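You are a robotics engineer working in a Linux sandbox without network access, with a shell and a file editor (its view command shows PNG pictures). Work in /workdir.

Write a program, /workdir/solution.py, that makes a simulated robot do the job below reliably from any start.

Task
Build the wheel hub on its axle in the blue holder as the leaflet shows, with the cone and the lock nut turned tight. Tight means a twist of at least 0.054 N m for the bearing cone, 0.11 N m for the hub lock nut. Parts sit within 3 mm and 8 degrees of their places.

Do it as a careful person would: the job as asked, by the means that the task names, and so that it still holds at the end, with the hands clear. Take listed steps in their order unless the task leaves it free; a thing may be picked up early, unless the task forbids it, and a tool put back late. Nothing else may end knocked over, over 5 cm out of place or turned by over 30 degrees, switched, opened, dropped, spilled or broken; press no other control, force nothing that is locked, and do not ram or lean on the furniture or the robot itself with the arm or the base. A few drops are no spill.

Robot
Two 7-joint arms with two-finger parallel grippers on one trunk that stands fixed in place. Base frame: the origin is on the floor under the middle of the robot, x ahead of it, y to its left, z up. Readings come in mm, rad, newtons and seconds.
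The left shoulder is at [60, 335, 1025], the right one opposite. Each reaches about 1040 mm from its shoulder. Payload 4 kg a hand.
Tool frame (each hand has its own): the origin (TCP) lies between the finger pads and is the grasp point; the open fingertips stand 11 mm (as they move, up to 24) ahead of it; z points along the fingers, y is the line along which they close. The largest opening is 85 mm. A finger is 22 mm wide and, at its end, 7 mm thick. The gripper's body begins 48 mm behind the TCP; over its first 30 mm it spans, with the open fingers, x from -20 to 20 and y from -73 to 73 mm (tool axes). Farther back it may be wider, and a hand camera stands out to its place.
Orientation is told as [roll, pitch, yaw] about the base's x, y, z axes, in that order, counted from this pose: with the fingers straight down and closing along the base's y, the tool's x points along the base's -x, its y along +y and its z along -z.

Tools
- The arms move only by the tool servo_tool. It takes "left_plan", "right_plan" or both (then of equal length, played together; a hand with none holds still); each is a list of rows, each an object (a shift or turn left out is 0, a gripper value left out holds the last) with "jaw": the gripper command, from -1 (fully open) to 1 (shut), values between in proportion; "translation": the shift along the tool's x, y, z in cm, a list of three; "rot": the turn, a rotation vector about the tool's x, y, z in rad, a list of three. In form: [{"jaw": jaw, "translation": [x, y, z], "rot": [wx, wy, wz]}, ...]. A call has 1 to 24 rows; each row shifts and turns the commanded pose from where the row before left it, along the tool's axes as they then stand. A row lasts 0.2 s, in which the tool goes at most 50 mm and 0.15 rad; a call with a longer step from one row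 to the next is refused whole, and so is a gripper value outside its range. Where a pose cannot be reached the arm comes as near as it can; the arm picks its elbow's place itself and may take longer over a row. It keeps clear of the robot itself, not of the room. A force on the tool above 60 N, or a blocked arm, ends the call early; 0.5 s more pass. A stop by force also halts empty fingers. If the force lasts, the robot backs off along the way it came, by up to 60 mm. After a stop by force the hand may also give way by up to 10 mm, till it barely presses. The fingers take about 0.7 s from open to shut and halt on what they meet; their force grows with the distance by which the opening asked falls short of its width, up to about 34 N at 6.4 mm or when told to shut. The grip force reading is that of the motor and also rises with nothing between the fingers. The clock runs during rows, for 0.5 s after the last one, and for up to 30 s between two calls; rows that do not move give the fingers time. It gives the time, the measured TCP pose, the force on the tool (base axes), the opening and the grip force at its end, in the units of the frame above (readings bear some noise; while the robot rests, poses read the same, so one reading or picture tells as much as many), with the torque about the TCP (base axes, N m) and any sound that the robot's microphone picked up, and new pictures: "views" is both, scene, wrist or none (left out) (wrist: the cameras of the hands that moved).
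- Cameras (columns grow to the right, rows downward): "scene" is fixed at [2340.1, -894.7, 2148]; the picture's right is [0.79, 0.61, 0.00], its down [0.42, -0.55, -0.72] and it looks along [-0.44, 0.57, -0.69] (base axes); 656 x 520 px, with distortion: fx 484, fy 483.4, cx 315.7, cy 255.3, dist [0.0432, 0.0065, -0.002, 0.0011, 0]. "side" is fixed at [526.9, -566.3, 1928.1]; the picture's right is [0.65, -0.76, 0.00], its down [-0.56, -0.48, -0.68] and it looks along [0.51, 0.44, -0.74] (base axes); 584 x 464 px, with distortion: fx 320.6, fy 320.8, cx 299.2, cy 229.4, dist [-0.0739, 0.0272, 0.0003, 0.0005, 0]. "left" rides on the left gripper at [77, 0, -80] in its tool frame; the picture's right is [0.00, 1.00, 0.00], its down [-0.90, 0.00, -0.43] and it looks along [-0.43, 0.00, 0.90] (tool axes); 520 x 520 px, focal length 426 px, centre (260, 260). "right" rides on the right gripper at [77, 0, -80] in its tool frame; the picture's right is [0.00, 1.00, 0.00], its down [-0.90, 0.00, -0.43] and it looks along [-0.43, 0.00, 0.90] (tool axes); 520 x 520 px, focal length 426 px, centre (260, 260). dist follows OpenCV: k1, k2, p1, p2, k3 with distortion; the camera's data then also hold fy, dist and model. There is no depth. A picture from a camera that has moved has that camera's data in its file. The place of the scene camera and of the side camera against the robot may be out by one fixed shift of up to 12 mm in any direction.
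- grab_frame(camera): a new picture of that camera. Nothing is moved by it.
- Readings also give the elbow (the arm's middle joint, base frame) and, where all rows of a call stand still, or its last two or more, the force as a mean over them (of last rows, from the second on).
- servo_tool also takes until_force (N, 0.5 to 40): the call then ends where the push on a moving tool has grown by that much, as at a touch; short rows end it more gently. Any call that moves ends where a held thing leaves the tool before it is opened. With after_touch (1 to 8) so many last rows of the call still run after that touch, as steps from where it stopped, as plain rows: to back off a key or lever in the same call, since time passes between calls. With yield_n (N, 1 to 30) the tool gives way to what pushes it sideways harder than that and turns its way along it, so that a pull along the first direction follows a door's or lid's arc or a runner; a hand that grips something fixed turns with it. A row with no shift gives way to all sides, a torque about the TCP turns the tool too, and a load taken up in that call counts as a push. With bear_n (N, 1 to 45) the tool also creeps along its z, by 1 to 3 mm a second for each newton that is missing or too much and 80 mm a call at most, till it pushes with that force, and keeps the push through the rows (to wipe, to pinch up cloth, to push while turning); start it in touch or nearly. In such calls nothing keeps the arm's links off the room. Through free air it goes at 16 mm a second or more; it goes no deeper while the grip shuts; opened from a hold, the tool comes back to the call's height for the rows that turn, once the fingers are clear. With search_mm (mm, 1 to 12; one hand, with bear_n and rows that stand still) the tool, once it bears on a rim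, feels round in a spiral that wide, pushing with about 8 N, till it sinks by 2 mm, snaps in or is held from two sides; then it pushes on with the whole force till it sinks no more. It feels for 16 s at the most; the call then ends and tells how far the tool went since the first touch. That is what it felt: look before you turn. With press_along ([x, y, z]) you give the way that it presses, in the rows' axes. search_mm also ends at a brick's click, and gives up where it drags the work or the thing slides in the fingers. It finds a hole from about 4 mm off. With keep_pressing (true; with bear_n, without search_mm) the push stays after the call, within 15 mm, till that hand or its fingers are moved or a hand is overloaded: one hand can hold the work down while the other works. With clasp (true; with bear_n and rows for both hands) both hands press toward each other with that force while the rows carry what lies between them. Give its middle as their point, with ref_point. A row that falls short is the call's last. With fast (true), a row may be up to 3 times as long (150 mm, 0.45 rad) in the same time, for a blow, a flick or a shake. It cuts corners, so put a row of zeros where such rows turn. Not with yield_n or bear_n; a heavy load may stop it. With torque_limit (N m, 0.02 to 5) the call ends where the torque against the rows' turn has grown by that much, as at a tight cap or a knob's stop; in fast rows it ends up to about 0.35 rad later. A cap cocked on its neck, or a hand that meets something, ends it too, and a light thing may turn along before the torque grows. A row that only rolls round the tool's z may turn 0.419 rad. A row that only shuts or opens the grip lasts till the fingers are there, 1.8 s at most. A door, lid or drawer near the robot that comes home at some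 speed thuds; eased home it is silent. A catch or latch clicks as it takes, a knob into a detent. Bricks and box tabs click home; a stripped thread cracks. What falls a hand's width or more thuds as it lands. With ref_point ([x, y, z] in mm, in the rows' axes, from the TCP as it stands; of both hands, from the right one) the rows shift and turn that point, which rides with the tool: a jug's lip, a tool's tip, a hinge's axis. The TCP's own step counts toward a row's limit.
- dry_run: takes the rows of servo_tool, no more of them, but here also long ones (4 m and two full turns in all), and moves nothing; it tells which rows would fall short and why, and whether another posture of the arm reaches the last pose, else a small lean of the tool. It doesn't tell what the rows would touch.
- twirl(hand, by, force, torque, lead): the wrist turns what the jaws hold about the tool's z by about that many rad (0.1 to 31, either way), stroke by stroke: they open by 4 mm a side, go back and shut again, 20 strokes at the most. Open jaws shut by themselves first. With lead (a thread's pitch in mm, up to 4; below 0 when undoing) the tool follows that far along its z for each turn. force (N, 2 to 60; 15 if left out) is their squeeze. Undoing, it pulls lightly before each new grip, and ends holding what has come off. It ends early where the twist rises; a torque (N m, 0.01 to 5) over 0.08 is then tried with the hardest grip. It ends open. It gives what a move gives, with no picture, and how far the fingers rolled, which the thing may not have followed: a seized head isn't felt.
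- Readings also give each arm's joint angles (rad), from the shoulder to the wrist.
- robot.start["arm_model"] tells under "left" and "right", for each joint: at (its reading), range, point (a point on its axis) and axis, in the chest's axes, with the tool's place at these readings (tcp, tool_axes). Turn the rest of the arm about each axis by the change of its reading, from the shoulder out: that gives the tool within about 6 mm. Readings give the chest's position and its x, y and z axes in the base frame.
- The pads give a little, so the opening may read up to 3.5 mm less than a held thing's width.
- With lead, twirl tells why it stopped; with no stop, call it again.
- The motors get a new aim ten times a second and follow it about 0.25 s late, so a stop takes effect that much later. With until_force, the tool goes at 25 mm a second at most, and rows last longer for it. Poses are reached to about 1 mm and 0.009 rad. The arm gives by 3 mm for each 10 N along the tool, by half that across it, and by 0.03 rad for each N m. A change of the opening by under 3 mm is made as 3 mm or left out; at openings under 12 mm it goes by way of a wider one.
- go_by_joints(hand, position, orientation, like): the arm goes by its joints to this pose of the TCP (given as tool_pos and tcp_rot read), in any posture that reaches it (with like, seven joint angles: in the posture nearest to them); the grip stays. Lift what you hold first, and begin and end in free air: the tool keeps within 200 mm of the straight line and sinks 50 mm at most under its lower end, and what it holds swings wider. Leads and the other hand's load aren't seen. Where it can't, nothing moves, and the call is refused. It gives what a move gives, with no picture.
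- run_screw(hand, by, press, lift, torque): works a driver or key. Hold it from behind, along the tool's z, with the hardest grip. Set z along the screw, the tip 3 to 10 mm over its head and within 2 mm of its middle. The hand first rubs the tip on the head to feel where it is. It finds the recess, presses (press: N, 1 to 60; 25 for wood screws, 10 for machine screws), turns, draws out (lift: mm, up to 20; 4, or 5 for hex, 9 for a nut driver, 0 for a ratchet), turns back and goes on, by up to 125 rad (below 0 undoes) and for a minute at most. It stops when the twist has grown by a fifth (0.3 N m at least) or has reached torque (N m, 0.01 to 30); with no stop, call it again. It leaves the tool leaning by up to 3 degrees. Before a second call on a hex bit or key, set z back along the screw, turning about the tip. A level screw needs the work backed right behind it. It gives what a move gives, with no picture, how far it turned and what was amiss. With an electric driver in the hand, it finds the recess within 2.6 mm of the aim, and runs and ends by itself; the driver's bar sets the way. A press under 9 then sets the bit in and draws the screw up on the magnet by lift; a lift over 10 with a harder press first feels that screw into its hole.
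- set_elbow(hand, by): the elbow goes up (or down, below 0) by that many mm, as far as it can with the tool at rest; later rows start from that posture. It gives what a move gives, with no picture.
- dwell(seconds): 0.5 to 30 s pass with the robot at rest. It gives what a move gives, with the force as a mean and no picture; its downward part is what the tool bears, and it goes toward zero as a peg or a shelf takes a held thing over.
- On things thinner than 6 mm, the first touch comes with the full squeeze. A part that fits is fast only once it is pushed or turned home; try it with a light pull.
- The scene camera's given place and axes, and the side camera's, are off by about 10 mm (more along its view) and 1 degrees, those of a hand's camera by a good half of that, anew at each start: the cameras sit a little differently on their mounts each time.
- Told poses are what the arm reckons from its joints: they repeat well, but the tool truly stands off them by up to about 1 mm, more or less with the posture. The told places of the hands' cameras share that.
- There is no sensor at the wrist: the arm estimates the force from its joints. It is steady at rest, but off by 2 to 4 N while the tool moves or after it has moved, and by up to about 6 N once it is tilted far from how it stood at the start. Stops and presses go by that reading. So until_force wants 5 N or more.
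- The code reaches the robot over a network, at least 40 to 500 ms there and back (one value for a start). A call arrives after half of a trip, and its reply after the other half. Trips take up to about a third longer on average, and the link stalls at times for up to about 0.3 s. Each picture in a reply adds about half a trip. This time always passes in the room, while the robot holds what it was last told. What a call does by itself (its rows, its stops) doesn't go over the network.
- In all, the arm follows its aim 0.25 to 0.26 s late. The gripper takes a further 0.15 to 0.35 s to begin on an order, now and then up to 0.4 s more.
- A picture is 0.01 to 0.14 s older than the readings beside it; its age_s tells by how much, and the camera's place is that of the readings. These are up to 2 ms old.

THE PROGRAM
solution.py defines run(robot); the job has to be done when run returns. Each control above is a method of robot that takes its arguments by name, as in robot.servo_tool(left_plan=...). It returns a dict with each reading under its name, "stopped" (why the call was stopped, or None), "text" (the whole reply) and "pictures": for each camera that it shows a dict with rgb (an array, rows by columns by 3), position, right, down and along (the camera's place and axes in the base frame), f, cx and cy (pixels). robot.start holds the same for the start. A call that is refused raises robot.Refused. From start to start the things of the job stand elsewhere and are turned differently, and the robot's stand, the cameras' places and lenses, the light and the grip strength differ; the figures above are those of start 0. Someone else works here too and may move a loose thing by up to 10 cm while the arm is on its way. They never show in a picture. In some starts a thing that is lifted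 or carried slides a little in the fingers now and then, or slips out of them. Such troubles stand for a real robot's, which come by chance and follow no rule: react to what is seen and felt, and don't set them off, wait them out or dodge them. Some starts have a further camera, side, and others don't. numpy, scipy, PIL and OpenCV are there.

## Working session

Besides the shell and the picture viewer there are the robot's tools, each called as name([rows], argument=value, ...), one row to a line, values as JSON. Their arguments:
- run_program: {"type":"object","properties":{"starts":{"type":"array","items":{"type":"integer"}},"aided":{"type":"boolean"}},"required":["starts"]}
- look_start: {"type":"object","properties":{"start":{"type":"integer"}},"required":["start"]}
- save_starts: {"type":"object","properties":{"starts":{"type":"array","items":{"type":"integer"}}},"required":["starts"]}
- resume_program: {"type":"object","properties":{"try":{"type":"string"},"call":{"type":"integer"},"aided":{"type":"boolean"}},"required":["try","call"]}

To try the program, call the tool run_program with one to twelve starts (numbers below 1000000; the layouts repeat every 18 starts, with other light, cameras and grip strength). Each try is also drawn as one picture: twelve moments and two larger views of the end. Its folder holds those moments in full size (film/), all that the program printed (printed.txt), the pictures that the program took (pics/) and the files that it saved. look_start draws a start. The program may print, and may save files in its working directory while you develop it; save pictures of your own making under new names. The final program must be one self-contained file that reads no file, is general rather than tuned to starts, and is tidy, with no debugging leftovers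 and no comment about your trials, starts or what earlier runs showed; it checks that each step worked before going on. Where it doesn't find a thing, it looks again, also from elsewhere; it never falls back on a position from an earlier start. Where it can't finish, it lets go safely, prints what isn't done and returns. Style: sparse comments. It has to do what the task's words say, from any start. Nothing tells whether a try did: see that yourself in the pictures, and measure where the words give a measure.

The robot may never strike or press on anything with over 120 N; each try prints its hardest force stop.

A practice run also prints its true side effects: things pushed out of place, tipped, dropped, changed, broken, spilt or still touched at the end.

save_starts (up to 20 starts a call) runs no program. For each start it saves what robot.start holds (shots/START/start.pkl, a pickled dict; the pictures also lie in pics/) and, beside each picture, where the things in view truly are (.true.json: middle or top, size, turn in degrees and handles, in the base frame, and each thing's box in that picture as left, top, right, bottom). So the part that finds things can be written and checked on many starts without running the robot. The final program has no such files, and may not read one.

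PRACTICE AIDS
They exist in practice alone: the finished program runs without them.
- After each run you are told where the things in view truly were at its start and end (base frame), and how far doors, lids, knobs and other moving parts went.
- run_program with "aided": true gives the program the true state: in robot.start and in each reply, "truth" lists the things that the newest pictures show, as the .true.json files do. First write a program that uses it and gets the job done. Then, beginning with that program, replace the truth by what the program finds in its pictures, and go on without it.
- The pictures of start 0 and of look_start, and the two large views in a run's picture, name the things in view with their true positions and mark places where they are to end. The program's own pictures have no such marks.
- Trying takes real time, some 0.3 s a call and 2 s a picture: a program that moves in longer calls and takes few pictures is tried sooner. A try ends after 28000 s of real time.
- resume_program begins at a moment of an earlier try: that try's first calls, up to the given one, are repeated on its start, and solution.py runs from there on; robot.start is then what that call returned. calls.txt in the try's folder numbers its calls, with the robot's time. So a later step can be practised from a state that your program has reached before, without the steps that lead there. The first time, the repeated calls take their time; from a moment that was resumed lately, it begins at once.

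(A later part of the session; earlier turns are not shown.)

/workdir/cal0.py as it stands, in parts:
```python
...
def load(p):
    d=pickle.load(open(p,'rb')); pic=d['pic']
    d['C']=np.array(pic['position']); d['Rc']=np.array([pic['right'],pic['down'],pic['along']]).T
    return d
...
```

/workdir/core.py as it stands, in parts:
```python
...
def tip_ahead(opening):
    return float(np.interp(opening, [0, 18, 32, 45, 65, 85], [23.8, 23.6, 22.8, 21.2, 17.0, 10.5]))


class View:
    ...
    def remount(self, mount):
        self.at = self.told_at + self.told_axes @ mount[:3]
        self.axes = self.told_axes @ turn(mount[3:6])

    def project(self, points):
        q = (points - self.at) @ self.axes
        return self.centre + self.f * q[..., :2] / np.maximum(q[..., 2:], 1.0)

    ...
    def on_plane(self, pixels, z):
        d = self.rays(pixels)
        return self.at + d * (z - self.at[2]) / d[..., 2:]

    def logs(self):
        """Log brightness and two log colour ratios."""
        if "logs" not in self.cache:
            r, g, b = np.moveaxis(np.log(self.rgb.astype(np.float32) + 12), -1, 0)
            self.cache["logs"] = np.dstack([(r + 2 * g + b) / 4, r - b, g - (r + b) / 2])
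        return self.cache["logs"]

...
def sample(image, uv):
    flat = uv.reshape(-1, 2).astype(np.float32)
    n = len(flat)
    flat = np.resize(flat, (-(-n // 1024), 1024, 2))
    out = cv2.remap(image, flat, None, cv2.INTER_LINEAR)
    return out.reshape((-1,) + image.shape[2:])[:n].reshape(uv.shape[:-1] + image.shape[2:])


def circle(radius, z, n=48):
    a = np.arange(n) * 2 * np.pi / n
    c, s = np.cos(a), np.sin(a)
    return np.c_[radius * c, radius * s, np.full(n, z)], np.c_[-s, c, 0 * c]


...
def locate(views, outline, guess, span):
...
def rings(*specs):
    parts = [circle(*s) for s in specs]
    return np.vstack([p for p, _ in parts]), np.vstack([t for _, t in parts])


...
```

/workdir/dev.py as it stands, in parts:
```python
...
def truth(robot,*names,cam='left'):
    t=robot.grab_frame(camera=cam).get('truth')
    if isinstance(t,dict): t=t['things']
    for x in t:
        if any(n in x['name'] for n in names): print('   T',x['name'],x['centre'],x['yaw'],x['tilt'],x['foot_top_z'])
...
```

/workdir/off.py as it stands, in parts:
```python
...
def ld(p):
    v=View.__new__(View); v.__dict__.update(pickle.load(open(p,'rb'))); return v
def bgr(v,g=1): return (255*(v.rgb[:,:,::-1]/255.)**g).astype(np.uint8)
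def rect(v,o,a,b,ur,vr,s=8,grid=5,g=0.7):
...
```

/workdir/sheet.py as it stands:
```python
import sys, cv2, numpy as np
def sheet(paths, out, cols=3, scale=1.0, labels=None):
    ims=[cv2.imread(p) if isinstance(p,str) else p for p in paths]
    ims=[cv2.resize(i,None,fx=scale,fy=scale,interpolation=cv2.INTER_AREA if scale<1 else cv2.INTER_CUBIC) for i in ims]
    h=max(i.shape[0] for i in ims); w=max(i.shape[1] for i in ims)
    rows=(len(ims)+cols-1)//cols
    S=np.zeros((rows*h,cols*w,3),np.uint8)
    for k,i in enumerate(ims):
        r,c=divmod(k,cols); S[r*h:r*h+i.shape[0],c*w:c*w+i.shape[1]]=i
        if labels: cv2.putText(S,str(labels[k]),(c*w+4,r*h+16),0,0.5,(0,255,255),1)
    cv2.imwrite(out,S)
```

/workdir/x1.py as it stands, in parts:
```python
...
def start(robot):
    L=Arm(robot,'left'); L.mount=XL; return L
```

View /workdir/v/a.png

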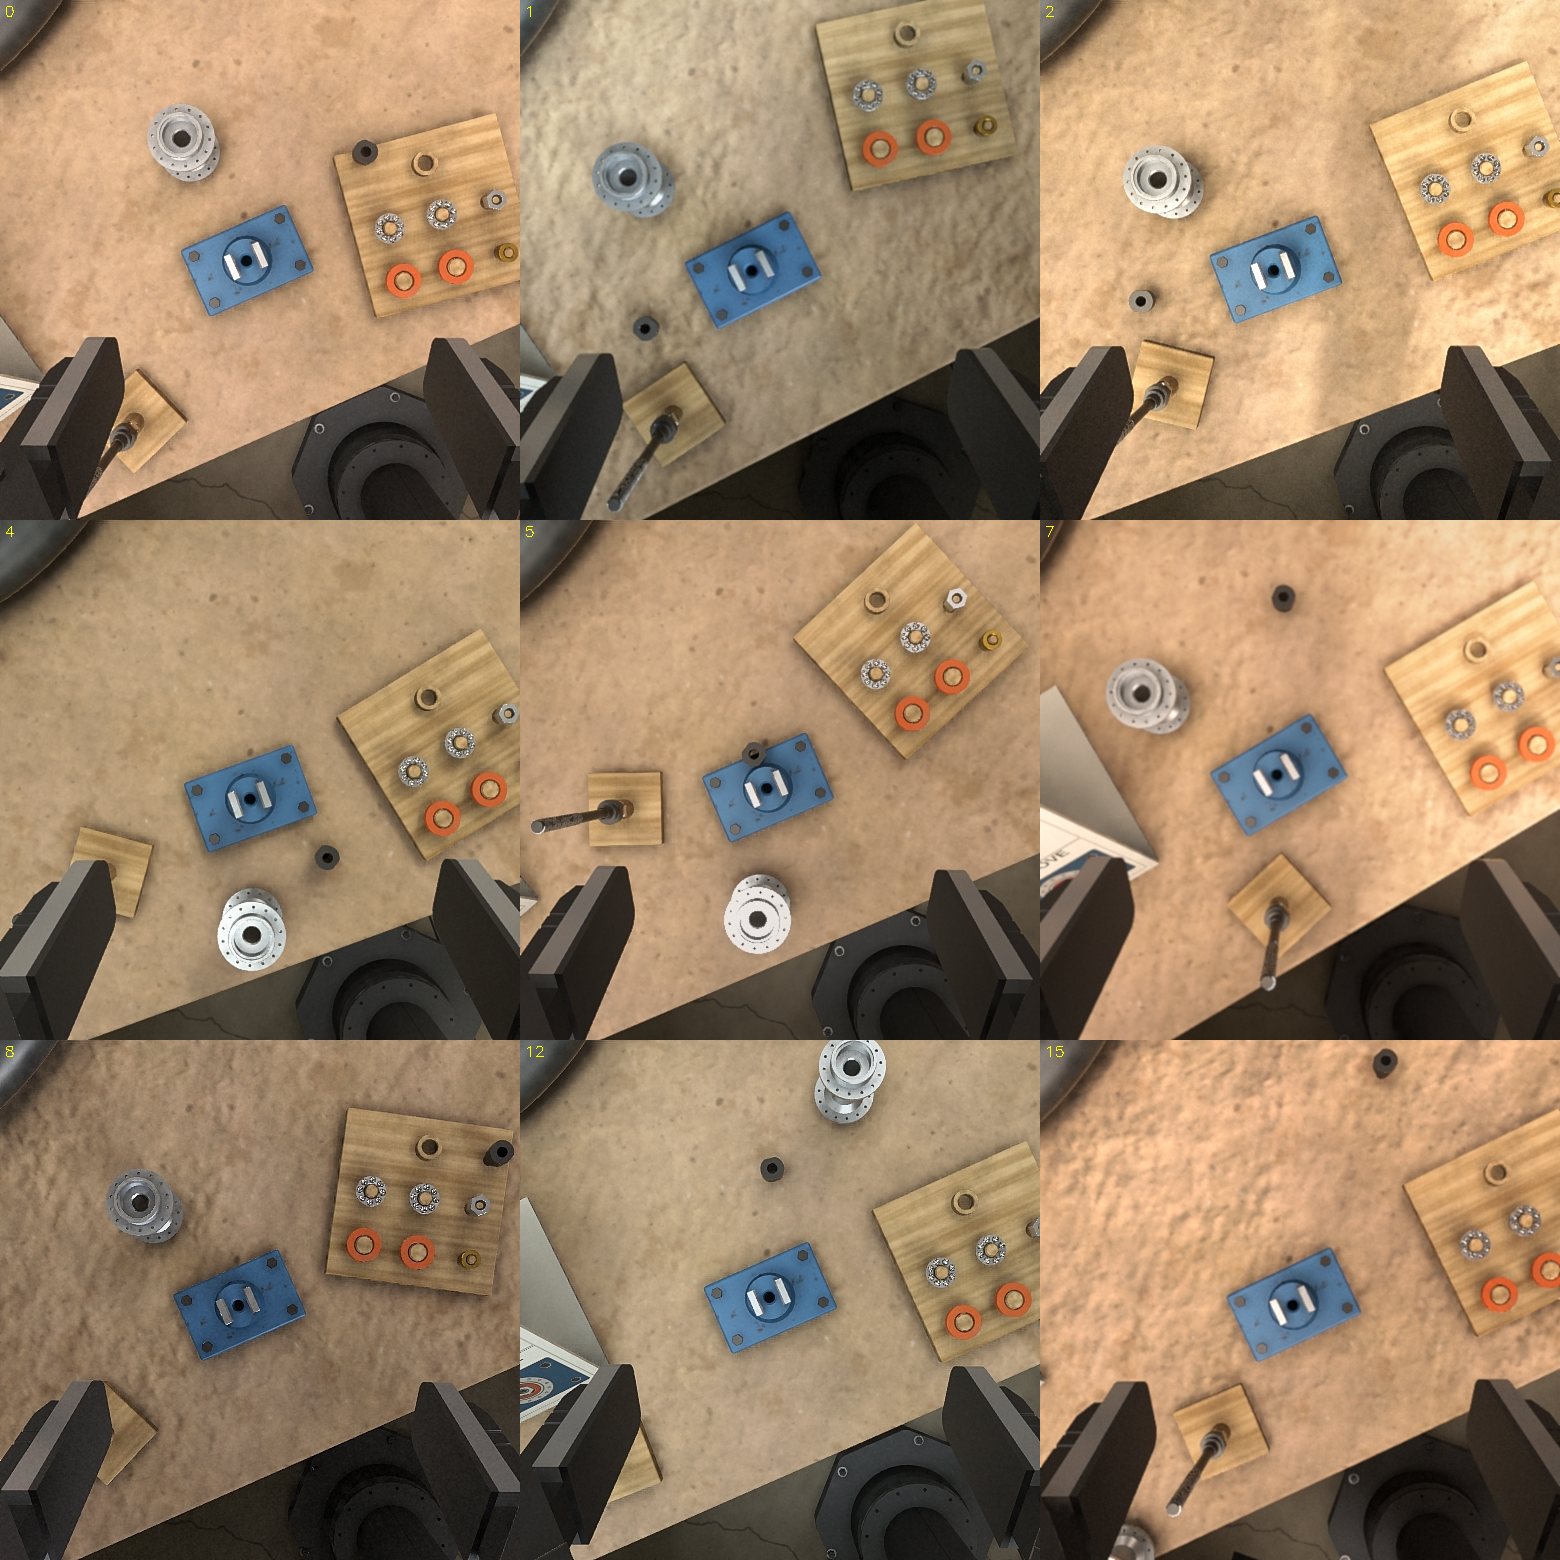

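View /workdir/v/b.png

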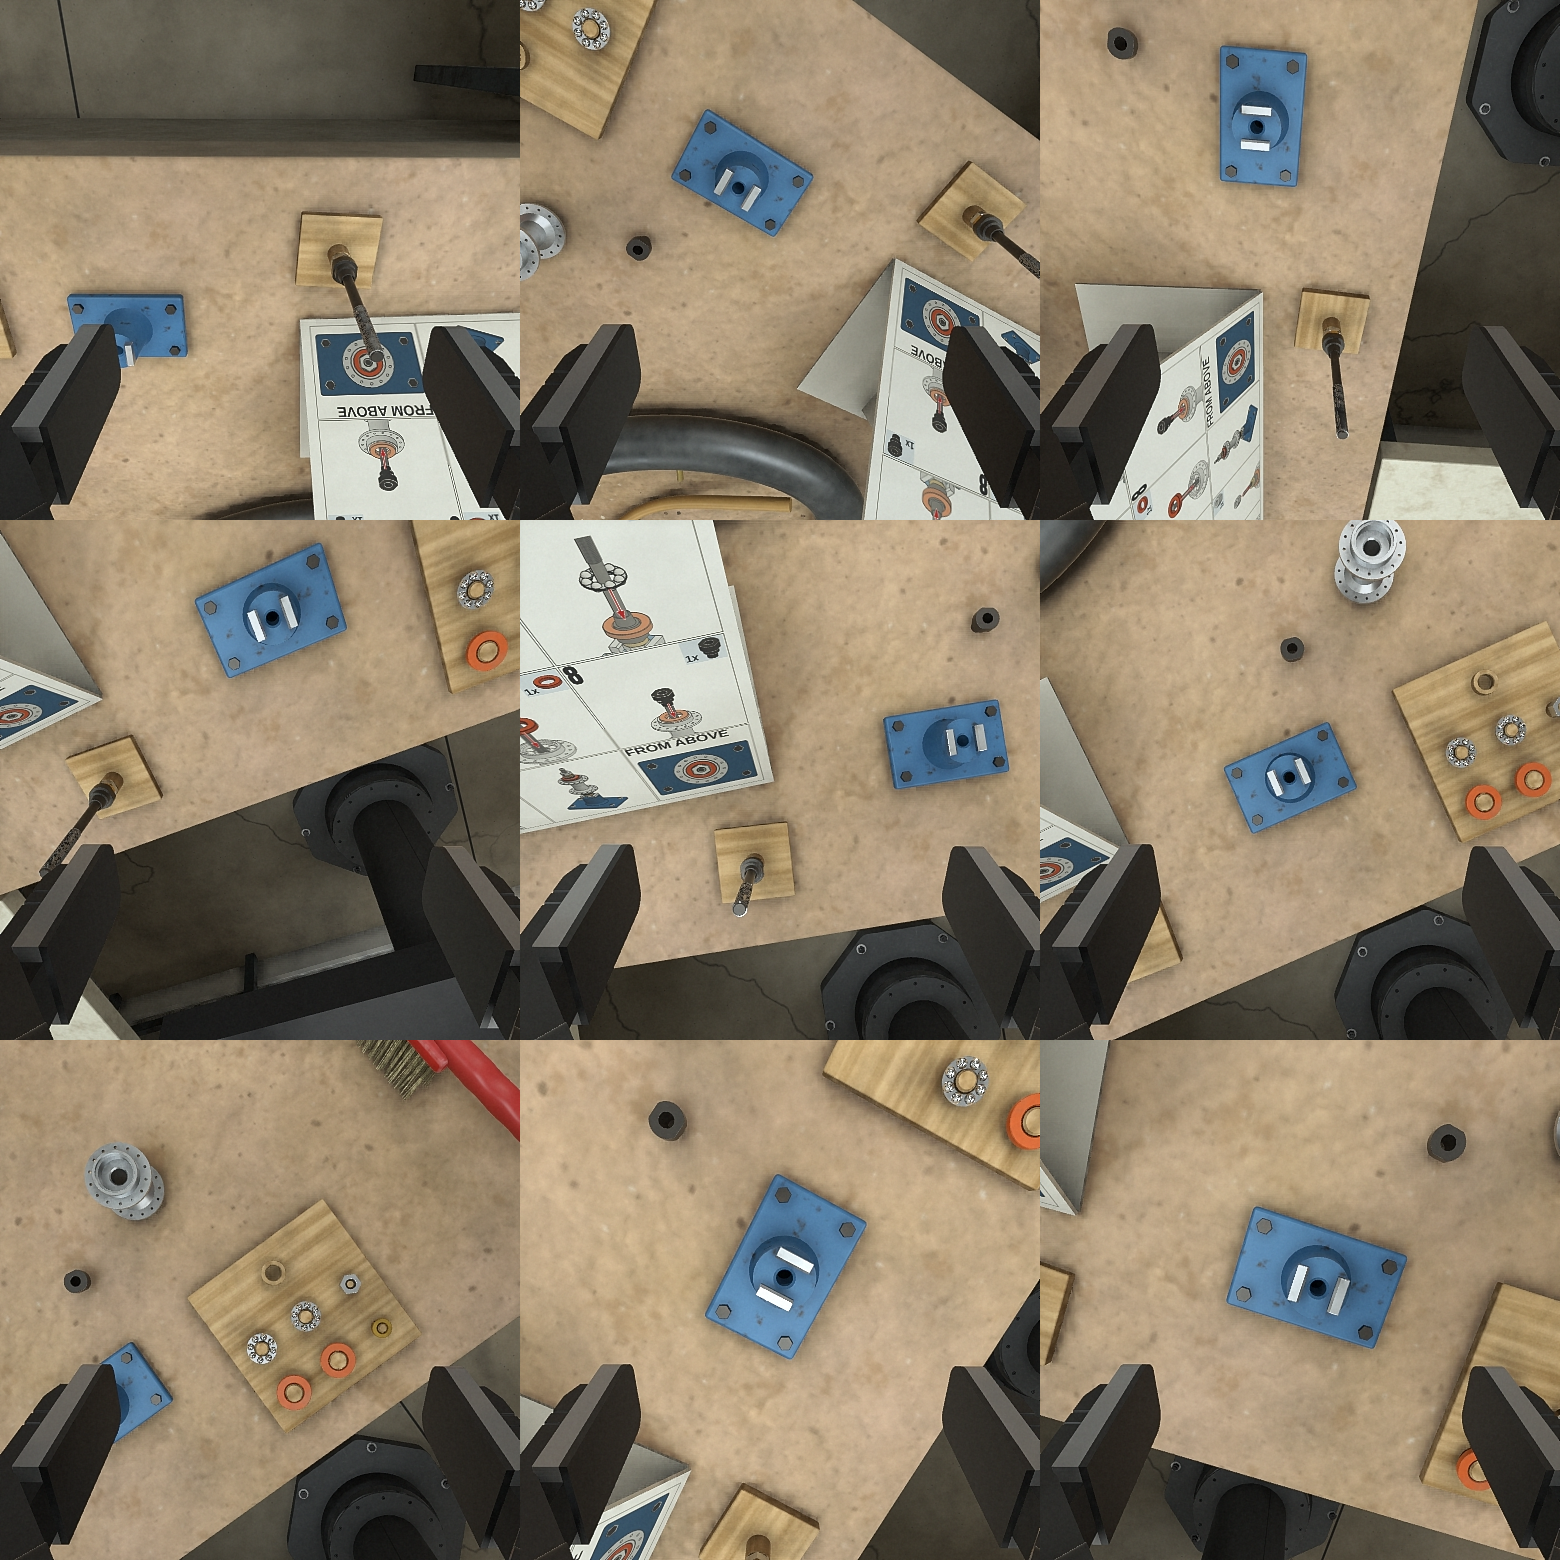

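```bash
cd /workdir && cat > cal.py <<'E'


def finger_mask(view):
    """Pixels that the fingers may cover."""
    mask = np.zeros(view.rgb.shape[:2], np.uint8)
    half, tip = view.opening / 2, tip_ahead(view.opening)
    for side in (-1, 1):
        for x, outer, near, far in ((13, half + 10, tip + 2, tip - 40), (21, half + 32, tip - 36, -60)):
            corners = np.array([[a, side * b, c] for a in (-x, x) for b in (half - 1.5, outer) for c in (near, far)])
            uv = view.project(view.tcp + corners @ view.tool_axes.T)
            cv2.fillConvexPoly(mask, cv2.convexHull(uv.astype(np.int32)), 1)
    return mask


def calibrate(views, bench):
    """The camera's true seat on the hand, and the bench's height, from the grain of the bench."""
    sift = cv2.SIFT_create(1200, contrastThreshold=0.008)
    found = []
    for v in views:
        keys, codes = sift.detectAndCompute(cv2.cvtColor(v.rgb, cv2.COLOR_RGB2GRAY), 1 - finger_mask(v))
        found.append((np.array([k.pt for k in keys]) - 0.25, codes))
    pairs = []
    for i, j in itertools.combinations(range(len(views)), 2):
        matches = cv2.BFMatcher().knnMatch(found[i][1], found[j][1], k=2)
        good = [m for m, n in matches if m.distance < 0.75 * n.distance]
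        pairs.append((views[i], found[i][0][[m.queryIdx for m in good]],
                      views[j], found[j][0][[m.trainIdx for m in good]]))

    def gaps(x):
        for v in views:
            v.remount(x[:6])
        return np.vstack([(a.on_plane(p, x[6]) - b.on_plane(q, x[6]))[:, :2] for a, p, b, q in pairs])

    x = np.r_[np.zeros(6), bench]
    unit = np.array([5, 5, 5, 0.01, 0.01, 0.01, 10])
    for limit in (30, 5, 1.5):
        near = np.linalg.norm(gaps(x), axis=1) < limit
        x = least_squares(lambda y: np.r_[gaps(y)[near].ravel(), 0.1 * y[:6] / unit[:6]], x,
                          loss="cauchy", f_scale=limit / 4, x_scale=unit).x
    agree = int((np.linalg.norm(gaps(x), axis=1) < 1).sum())
    return x[:6], x[6], agree
E
sed -i '1i import itertools\n' core.py
cat > tt.py <<'E'
import glob,json,numpy as np,pickle
def truth_table(s):
    out={}
    fs=glob.glob(f'shots/{s}/pics/*.true.json')
    L=[t for f in fs for t in json.load(open(f))['things']]
    t=pickle.load(open(f'data/{s}/truth.pkl','rb')); L+= t['things'] if isinstance(t,dict) else t
    for t in L: out[(t['name'],)+tuple(t['centre'])]=t
    return list(out.values())
E
cat > t2.py <<'E'
from off import *
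from tt import *
import time
exec(open('cal.py').read())
res={}
for s in range(18):
    d=pickle.load(open(f'shots/{s}/start.pkl','rb'))['pictures']['left']
    V=[ld(f'data/{s}/s{k}.pkl') for k in range(7)]
    t=time.time(); m,z,n=calibrate(V,750); t=time.time()-t
    V2=V+[ld(f'data/{s}/h{k}.pkl') for k in range(2)]
    m2,z2,n2=calibrate(V2,750)
    print(s,d['f'],d.get('dist'),m[:3],m[3:]*1000,round(z,2),n,round(t,1),'|',m2[:3]-m[:3],(m2-m)[3:]*1000,round(z2,2),n2,[(t['centre'],t['yaw'],t['size']) for t in truth_table(s) if t['name']=='leaflet'])
    res[s]=(m2,z2)
pickle.dump(res,open('mounts.pkl','wb'))
ims=[]
for s,k in ((0,5),(12,1)):
    v=ld(f'data/{s}/s{k}.pkl'); v.remount(res[s][0]); im=bgr(v,0.6).copy(); im[finger_mask(v)>0,2]+=60; ims.append(im)
for p in ('runs/007_start3/ring1_1.pkl','runs/007_start3/ring1_0.pkl'):
    try:
        v=ld(p); im=bgr(v,0.6).copy(); im[finger_mask(v)>0,2]+=60; ims.append(im)
    except Exception as e: print(e)
sheet(ims,'v/a.png',cols=2)
E
python3 t2.py; ls runs/0{05,06,07,08,09,10,11,12,13,14,15,16,17,18}_start3/*.pkl | tr '\n' ' ' | sed 's/runs\///g; s/_start3//g; s/.pkl//g'
```

```text
0 426.0 None [-4.42  0.89 -3.24] [-7.28  3.45 -2.17] 749.13 1037 0.7 | [-0.35  0.26  0.03] [0.51 0.73 0.15] 749.14 2026 []
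1 426.0 None [-2.24  0.5   6.09] [ 3.9  13.25  9.11] 749.66 1918 0.7 | [-0.42 -0.08 -0.13] [-0.23  0.81  0.12] 749.8 3431 []
2 426.0 None [ 3.4  -0.58 -0.01] [-5.33  1.92  1.67] 749.72 873 0.7 | [-0.02  0.5   0.09] [1.24 0.02 0.06] 749.58 1467 []
3 426.0 None [-4.18  0.57 -0.06] [ 6.52  6.92 -6.85] 749.49 3175 0.7 | [-0.2   0.34 -0.12] [0.68 0.46 0.45] 749.57 5576 [([688.0, 522.0, 883.0], -77.0, [420.0, 193.0, 265.0])]
4 426.0 None [-3.3   3.18  2.63] [12.81  0.45  3.79] 749.46 1759 0.7 | [-0.32  0.44  0.08] [0.96 0.61 0.17] 749.33 3141 []
5 426.0 None [-0.03 -2.94 -5.74] [ -8.06  -2.28 -10.67] 749.72 1881 0.6 | [-0.65  0.23  0.03] [0.58 1.25 0.17] 749.46 3552 []
6 426.0 None [ 3.42 -2.82 -1.91] [-1.43 -7.35  0.01] 749.33 3378 0.7 | [-0.26 -0.09 -0.03] [-0.35  0.56  0.06] 749.54 5968 []
7 426.0 None [0.05 3.31 6.17] [-5.53  4.65 -9.54] 750.49 1537 0.7 | [-0.26 -1.09  0.15] [-2.31  0.58  0.13] 750.41 2877 [([298.0, 761.0, 883.0], -46.0, [420.0, 193.0, 265.0])]
8 426.0 None [-0.65  0.71 -3.08] [-2.75  5.   -4.87] 749.23 1644 0.7 | [-0.13  0.43  0.02] [ 0.85  0.22 -0.03] 749.34 3068 []
9 426.0 None [ 4.23  4.73 -1.95] [ -1.51   4.09 -10.75] 749.4 2101 0.7 | [ 0.02 -0.06 -0.32] [-0.23  0.1   0.47] 749.63 3776 []
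10 426.0 None [ 2.04 -0.31  3.79] [-7.39 -0.09  9.96] 749.46 1962 0.6 | [-0.49  0.17  0.23] [ 0.63  0.96 -0.16] 749.1 3454 [([680.0, 551.0, 883.0], -73.0, [420.0, 193.0, 265.0])]
11 426.0 None [-2.16  2.47  4.85] [7.54 7.38 4.54] 749.56 3365 0.6 | [-0.17  0.13  0.  ] [0.31 0.34 0.14] 749.48 6242 []
12 426.0 None [-2.18  5.23 -2.71] [ 3.13 -5.15 -6.24] 749.76 1876 0.6 | [-0.43  1.15 -0.05] [2.52 0.84 0.21] 749.91 3504 [([743.0, 461.0, 883.0], -87.0, [420.0, 193.0, 265.0])]
13 426.0 None [-4.44  2.97 -5.4 ] [-10.9    7.91 -12.32] 749.47 1299 0.6 | [-0.04  0.04  0.14] [0.26 0.16 0.25] 749.21 2250 [([283.0, 810.0, 883.0], -41.0, [420.0, 193.0, 265.0])]
14 426.0 None [ 2.83 -1.06 11.84] [ 5.87 11.11 -4.59] 749.99 2090 0.6 | [-0.16 -0.67  0.25] [-1.17  0.43  0.24] 749.65 3897 []
15 426.0 None [-1.63  2.45  0.21] [-1.87 -8.12 11.86] 751.96 1868 0.6 | [ 0.46 -1.01 -0.03] [-2.09 -1.02 -0.26] 751.77 3554 []
16 426.0 None [-2.6  -4.05 10.38] [-8.13 -0.51  8.53] 749.29 1764 0.6 | [-0.18  0.3   0.07] [0.6  0.38 0.11] 749.35 3132 []
17 426.0 None [-1.48  3.64  7.03] [2.98 5.66 3.84] 751.03 2756 0.6 | [-0.81 -0.93  0.24] [-1.72  1.69  0.57] 750.66 4708 []
005/a0 005/a1 005/grip0 005/grip1 005/grip2 005/h0 005/h1 006/above 006/held 007/cage1_0 007/cage1_1 007/cage1_2 007/cage1_3 007/cage1_4 007/ring1_0 007/ring1_1 007/ring1_2 007/ring1_3 007/ring1_4 008/cage2_0 008/cage2_1 008/cage2_2 008/cage2_3 008/cage2_4 008/ring2_0 008/ring2_1 008/ring2_2 008/ring2_3 008/ring2_4 008/shell_0 008/shell_1 008/shell_2 008/shell_3 008/side 009/cone_0 009/cone_1 009/cone_2 009/cone_3 009/cone_4 010/cone_3 010/cone_4 013/nut_0 013/nut_1 013/nut_2 013/nut_3 013/nut_4 013/spacer_0 013/spacer_1 013/spacer_2 013/spacer_3 013/spacer_4 013/top1 013/top2 013/top3 014/nut_0 014/nut_1 014/nut_2 014/nut_3 014/nut_4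 014/side 014/spacer_0 014/spacer_1 014/spacer_2 014/spacer_3 014/spacer_4 016/side 018/spacer_0 018/spacer_1 ls: cannot access 'runs/011_start3/*.pkl': No such file or directory
ls: cannot access 'runs/012_start3/*.pkl': No such file or directory
ls: cannot access 'runs/015_start3/*.pkl': No such file or directory
ls: cannot access 'runs/017_start3/*.pkl': No such file or directory
```

View /workdir/v/a.png

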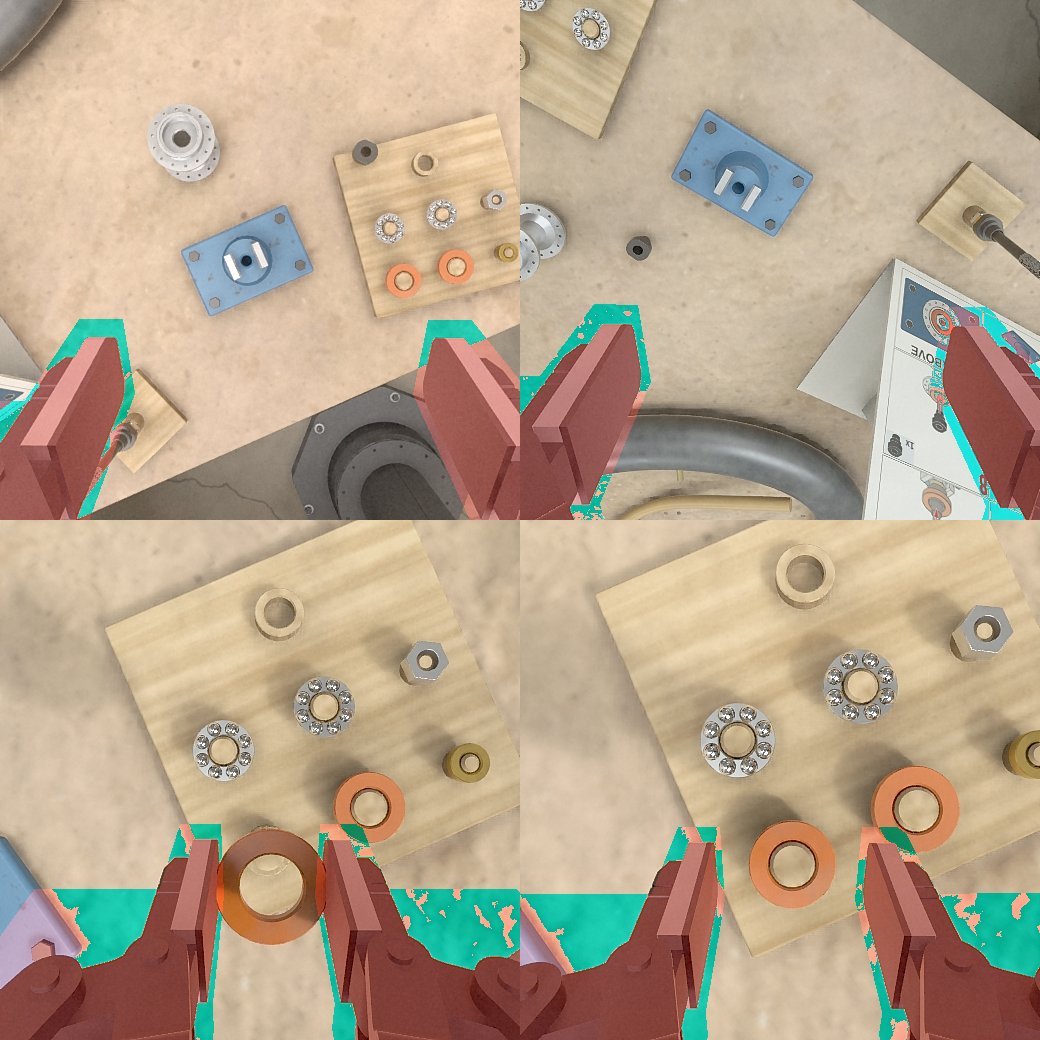

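```bash
cd /workdir && cat >> off.py <<'E'
def views(s,names='s0 s1 s2 s3 s4 s5 s6 h0 h1'):
    m,z=pickle.load(open('mounts.pkl','rb'))[s]
    V=[ld(f'data/{s}/{n}.pkl') for n in names.split()]
    for v in V: v.remount(m)
    return V,z
E
cat > t3.py <<'E'
from off import *
from tt import *
exec(open('cal.py').read())
band={'dust ring':(10.5,14),'ball cage':(9,13),'brass spacer':(6.2,7.8),'hub lock nut':(6.2,7.5),'bearing cone':(6.3,9),'hub shell':(16,26),'hub parts board':(70,76),'axle block':(22,30)}
S={k:[] for k in list(band)+['blue','bench']}; T={k:[] for k in band}
for s in range(18):
    V,z=views(s,'s4 s5 s6'); tt=truth_table(s)
    for v in V:
        lg=cv2.GaussianBlur(v.logs(),(0,0),0.7); fm=finger_mask(v)
        w=lg[(fm==0)&(lg[...,1]>0.15)]; b=np.median(w,0); S['bench'].append(b)
        for t in tt:
            if t['name'] not in band: continue
            zt={'hub parts board':760,'axle block':760}.get(t['name'],t['foot_top_z'][1])+z-750
            c=np.r_[t['centre'][:2],zt]; uv=v.project(c)
            if uv.min()<25 or uv.max()>495 or fm[int(uv[1]),int(uv[0])]: continue
            r0,r1=band[t['name']]
            if r1<20: c,sc=locate([v],rings((r1+1.3,0),(r0-1.3,0)),c,[2.5,2.5,0])
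            P=np.vstack([circle(r,0)[0] for r in np.linspace(r0,r1,3)])+c
            S[t['name']].append(np.median(sample(lg,v.project(P)),0)-b)
            if len(T[t['name']])<36 and not any(x[0]==s for x in T[t['name']][-2:] if r1<0): T[t['name']].append((s,rect(v,c,[0,-1,0],[1,0,0],(-r1*2,r1*2),(-r1*2,r1*2),80/(4*r1),1e3,1)[:80,:80]))
for k,a in S.items():
    if a: print(k,len(a),*[np.percentile(np.array(a)[:,i],[0,10,50,90,100]) for i in range(3)])
ims=[]
for k in list(band)[:6]:
    L=[x[1] for x in T[k]][::2][:18]; ims+=L+[L[0]*0]*(18-len(L))
sheet(ims,'v/a.png',cols=18)
E
python3 t3.py
```

```text
dust ring 70 [-0.47 -0.39 -0.26 -0.14 -0.04] [0.31 0.48 0.72 0.85 0.95] [-0.14 -0.13 -0.1  -0.06 -0.05]
ball cage 72 [-0.47 -0.23 -0.07  0.04  0.13] [-0.33 -0.31 -0.27 -0.23 -0.21] [-0.03 -0.03 -0.02 -0.02 -0.01]
brass spacer 25 [-0.47 -0.44 -0.38 -0.21 -0.1 ] [0.47 0.49 0.54 0.58 0.62] [0.18 0.19 0.2  0.21 0.21]
hub lock nut 27 [-0.21 -0.14  0.05  0.23  0.33] [-0.36 -0.35 -0.33 -0.29 -0.24] [-0.03 -0.03 -0.02 -0.02 -0.02]
bearing cone 39 [-0.95 -0.83 -0.63 -0.18 -0.09] [-0.33 -0.3  -0.26 -0.22 -0.18] [-0.03 -0.02 -0.02 -0.02 -0.01]
hub shell 33 [-0.14 -0.05  0.08  0.38  0.5 ] [-0.46 -0.42 -0.35 -0.33 -0.3 ] [-0.05 -0.03 -0.02 -0.02 -0.01]
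hub parts board 36 [-0.13 -0.09 -0.03  0.07  0.18] [0.04 0.1  0.12 0.14 0.14] [0.04 0.04 0.04 0.04 0.05]
axle block 32 [-0.26 -0.17 -0.1  -0.04 -0.03] [0.07 0.12 0.14 0.15 0.17] [0.04 0.04 0.05 0.05 0.05]
bench 54 [4.74 4.95 5.12 5.24 5.32] [0.29 0.32 0.42 0.5  0.57] [0.01 0.01 0.03 0.05 0.06]
```

View /workdir/v/a.png

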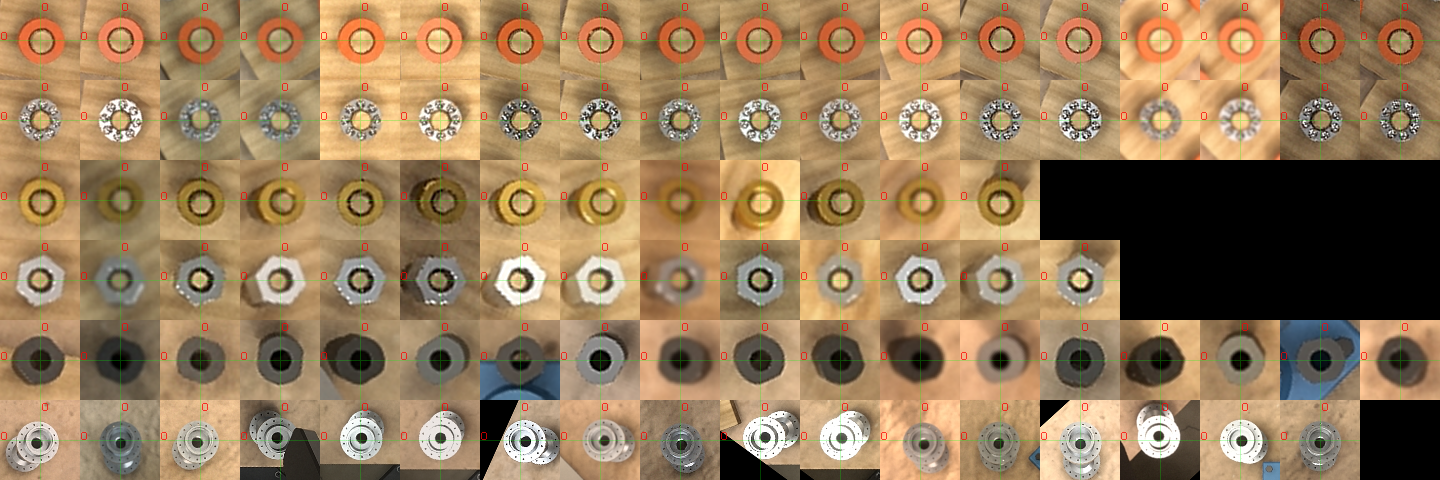

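```bash
cd /workdir && for f in e4 e5 e6 e7 e8 e13; do echo "## $f"; cat $f.py; done; python3 -c "
from off import *
sheet(['runs/%s_start3/%s.png'%tuple(x.split('/')) for x in '006/held 007/ring1_3 007/cage1_1 007/cage1_4 008/shell_1 008/cage2_4 008/ring2_4 009/cone_1 009/cone_4 014/spacer_2 014/nut_1 014/nut_4'.split()],'v/a.png',cols=4,scale=0.9)"
```

```text
## e4
def run(robot):
    L=Arm(robot,'left'); R=Arm(robot,'right'); L.mount=XL
    L.move([560,40,960],attitude(0)); L.grip(40)
    Rr=turn([1.1,0,0])@attitude(-np.pi/2)
    Rr=attitude(np.pi/2,-1.1)
    for k,c in enumerate([[520,-260,1040]]):
        R.move(np.array(c)-Rr@CAM_AT,Rr); say(R,'r'); keep(R.look(),f'grip{k}')
    L.move([560,40,960],attitude(1.57)); keep(R.look(),'grip1')
    L.move([560,40,960],attitude(3.14)); keep(R.look(),'grip2')
    R.move([450,-300,1100],attitude(0))
    L.move([600,120,1020],attitude(0))
    v1=lookat(L,[665,80,795],150,0.1,0,'h0'); v2=lookat(L,[665,80,795],150,-0.2,0.8,'h1')
    for v in ([v1],[v2],[v1,v2]):
        print('holder',locate(v,rings((6.5,0),(5,-1.5)),[665,81,795],[4,4,4 if len(v)>1 else 0]))
    L.move([600,120,1020],attitude(0))
    v1=lookat(L,[586,219,906],150,0.3,0,'a0'); v2=lookat(L,[586,219,906],150,-0.1,0.8,'a1')
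    for v in ([v1],[v2],[v1,v2]):
        print('axle',locate(v,rings((4.2,0)),[586,220,906],[4,4,4 if len(v)>1 else 0]))
## e5
H=np.array([664.9,81.4,794.7])
def radial(p): return np.arctan2(p[1]-335,p[0]-60)
def run(robot):
    L=Arm(robot,'left'); R=Arm(robot,'right'); L.mount=XL
    R.move([380,-450,1100])
    L.move([520,200,1020],attitude(1.4)); L.move([560,200,1000],attitude(np.radians(174))); L.grip(30)
    A=np.array([586.6,220.3,905.])
    L.move(A+[0,0,40],rest=2); L.move(A+[0,0,-3],step=15,rest=2); say(L,'at axle')
    L.grip(0); say(L,'grip'); off=A-L.pos
    L.move(L.aim+[0,0,25],step=5); say(L,'up'); L.move(L.aim+[0,0,50])
    truth(robot,'axle'); keep(L.look(),'held')
    tip=off+[0,0,-146]
    L.move([H[0]-tip[0],H[1]-tip[1],L.aim[2]],attitude(np.pi),step=20)
    L.move(H-tip+[0,0,3],step=10,rest=2); say(L,'above'); truth(robot,'axle'); keep(L.look(),'above')
    L.move(H-tip+[0,0,-21],step=1.5,until_force=10); say(L,'in'); print(L.pos+tip-H); truth(robot,'axle')
    L.grip(30); L.move(L.aim+[0,0,45],step=15); truth(robot,'axle')
    print('CALLS done')
## e6
def run(robot):
    L=start(robot)
    off=pick(L,[618,-76,772],rings((16,0),(8.6,0)),32,'ring1'); place(L,off,32,37,'ring1')
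    off=pick(L,[667,-87,771],rings((14,0)),28,'cage1',below=0); place(L,off,28,42.5,'cage1',half=3.5)
    truth(robot,'ring','cage','axle')
## e7
def run(robot):
    L=start(robot)
    off=pick(L,[563,128.5,815],rings((18.5,0),(16.5,0),(28,-9)),56,'shell',tilt=0.2,xc=0,d=12,below=10.5,yaw=np.pi)
    L.move(np.r_[L.aim[:2]-[30,0],1010])
    R=attitude(radial(H)+np.pi,0.2); o=R@off-[0,0,55.5]
    L.move(np.r_[H[:2],B+146+10]-o,R); say(L,' over'); truth(robot,'shell'); keep(L.look(),'shell_2')
    L.move(np.r_[H[:2],B+55]-o,step=5,until_force=10); say(L,' near');truth(robot,'shell')
    L.move(np.r_[H[:2],B+36]-o,step=1,until_force=8); say(L,' seat'); print(L.pos+o-np.r_[H[:2],B]); truth(robot,'shell','cage'); keep(L.look(),'shell_3')
    L.grip(70); L.move(L.aim+[0,0,70],step=15); truth(robot,'shell','cage','ring')
    off=pick(L,[657,-135,771],rings((14,0)),28,'cage2',below=0); place(L,off,28,105,'cage2',half=3.5)
    off=pick(L,[608,-125,772],rings((16,0),(8.6,0)),32,'ring2'); place(L,off,32,105,'ring2')
    truth(robot,'ring','cage','axle','shell')
    lookat(L,np.r_[H[:2],885],150,-0.6,0,'side')
## e8
def run(robot):
    L=start(robot)
    L.move([560,60,1000],attitude(1.5));L.move([560,60,1000],attitude(3.0))
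    off=pick(L,[560,28,771],rings((4.8,0)),19,'cone',tilt=0,xc=0,d=4.5,below=4,yaw=np.radians(173))
    R=attitude(np.pi+0.4); o=R@off-[0,0,18]
    L.move(np.r_[L.aim[:2],985]);L.move(np.r_[H[:2],B+146+15]-o,R);L.move(np.r_[H[:2],B+146+2]-o,R,step=5,rest=2); say(L,' over'); truth(robot,'bearing'); keep(L.look(),'cone_2')
    L.move(np.r_[H[:2],B+146-25]-o,step=1.2,until_force=8); say(L,' on'); print(L.pos+o-np.r_[H[:2],B+146]); truth(robot,'bearing'); keep(L.look(),'cone_3')
    for i in range(2):
        L.note(robot.twirl(hand='left',by=6.28,lead=1.0,torque=0.07)); say(L,'tw'); truth(robot,'bearing','axle')
    print(L.reply['text'])
    keep(L.look(),'cone_4')
## e13
def trial(L,off,half,name,tilt=0.47):
    R=attitude(radial(H)+np.pi,tilt); o=R@off; T=np.r_[H[:2],B+146+half]-o
    for d in [(0,0),(1,0),(-1,0),(0,1),(0,-1),(1.8,0),(-1.8,0),(0,1.8),(0,-1.8),(2,2),(-2,-2),(2.5,-2.5)]:
        L.move(T+[d[0],d[1],4],R,step=8); p0=L.pos-T
        st=L.move(T+[d[0],d[1],-9],step=1.2,until_force=8); p=L.pos-T
        print(name,d,p0,p,bool(st))
        if p[2]>-5:
            L.note(L.robot.servo_tool(left_plan=[{'jaw':1}]*4,bear_n=8,search_mm=4,press_along=(R.T@[0,0,-1]).tolist())); L.resync()
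            print('   search',L.pos-T,[l for l in L.reply['text'].split('\n') if not l.startswith(('left','right','chest','head'))]); truth(L.robot,name)
        L.move(np.r_[L.aim[:2],T[2]+5],step=5)
def run(robot):
    L=start(robot); L.jaw=1-2*32/85
    L.move(L.aim+[0,0,60]); H[:2]=664.5,81.5
    off=pick(L,[597.5,-173,772],rings((9,0),(5,0)),18,'spacer'); trial(L,off,2.5,'spacer')
```

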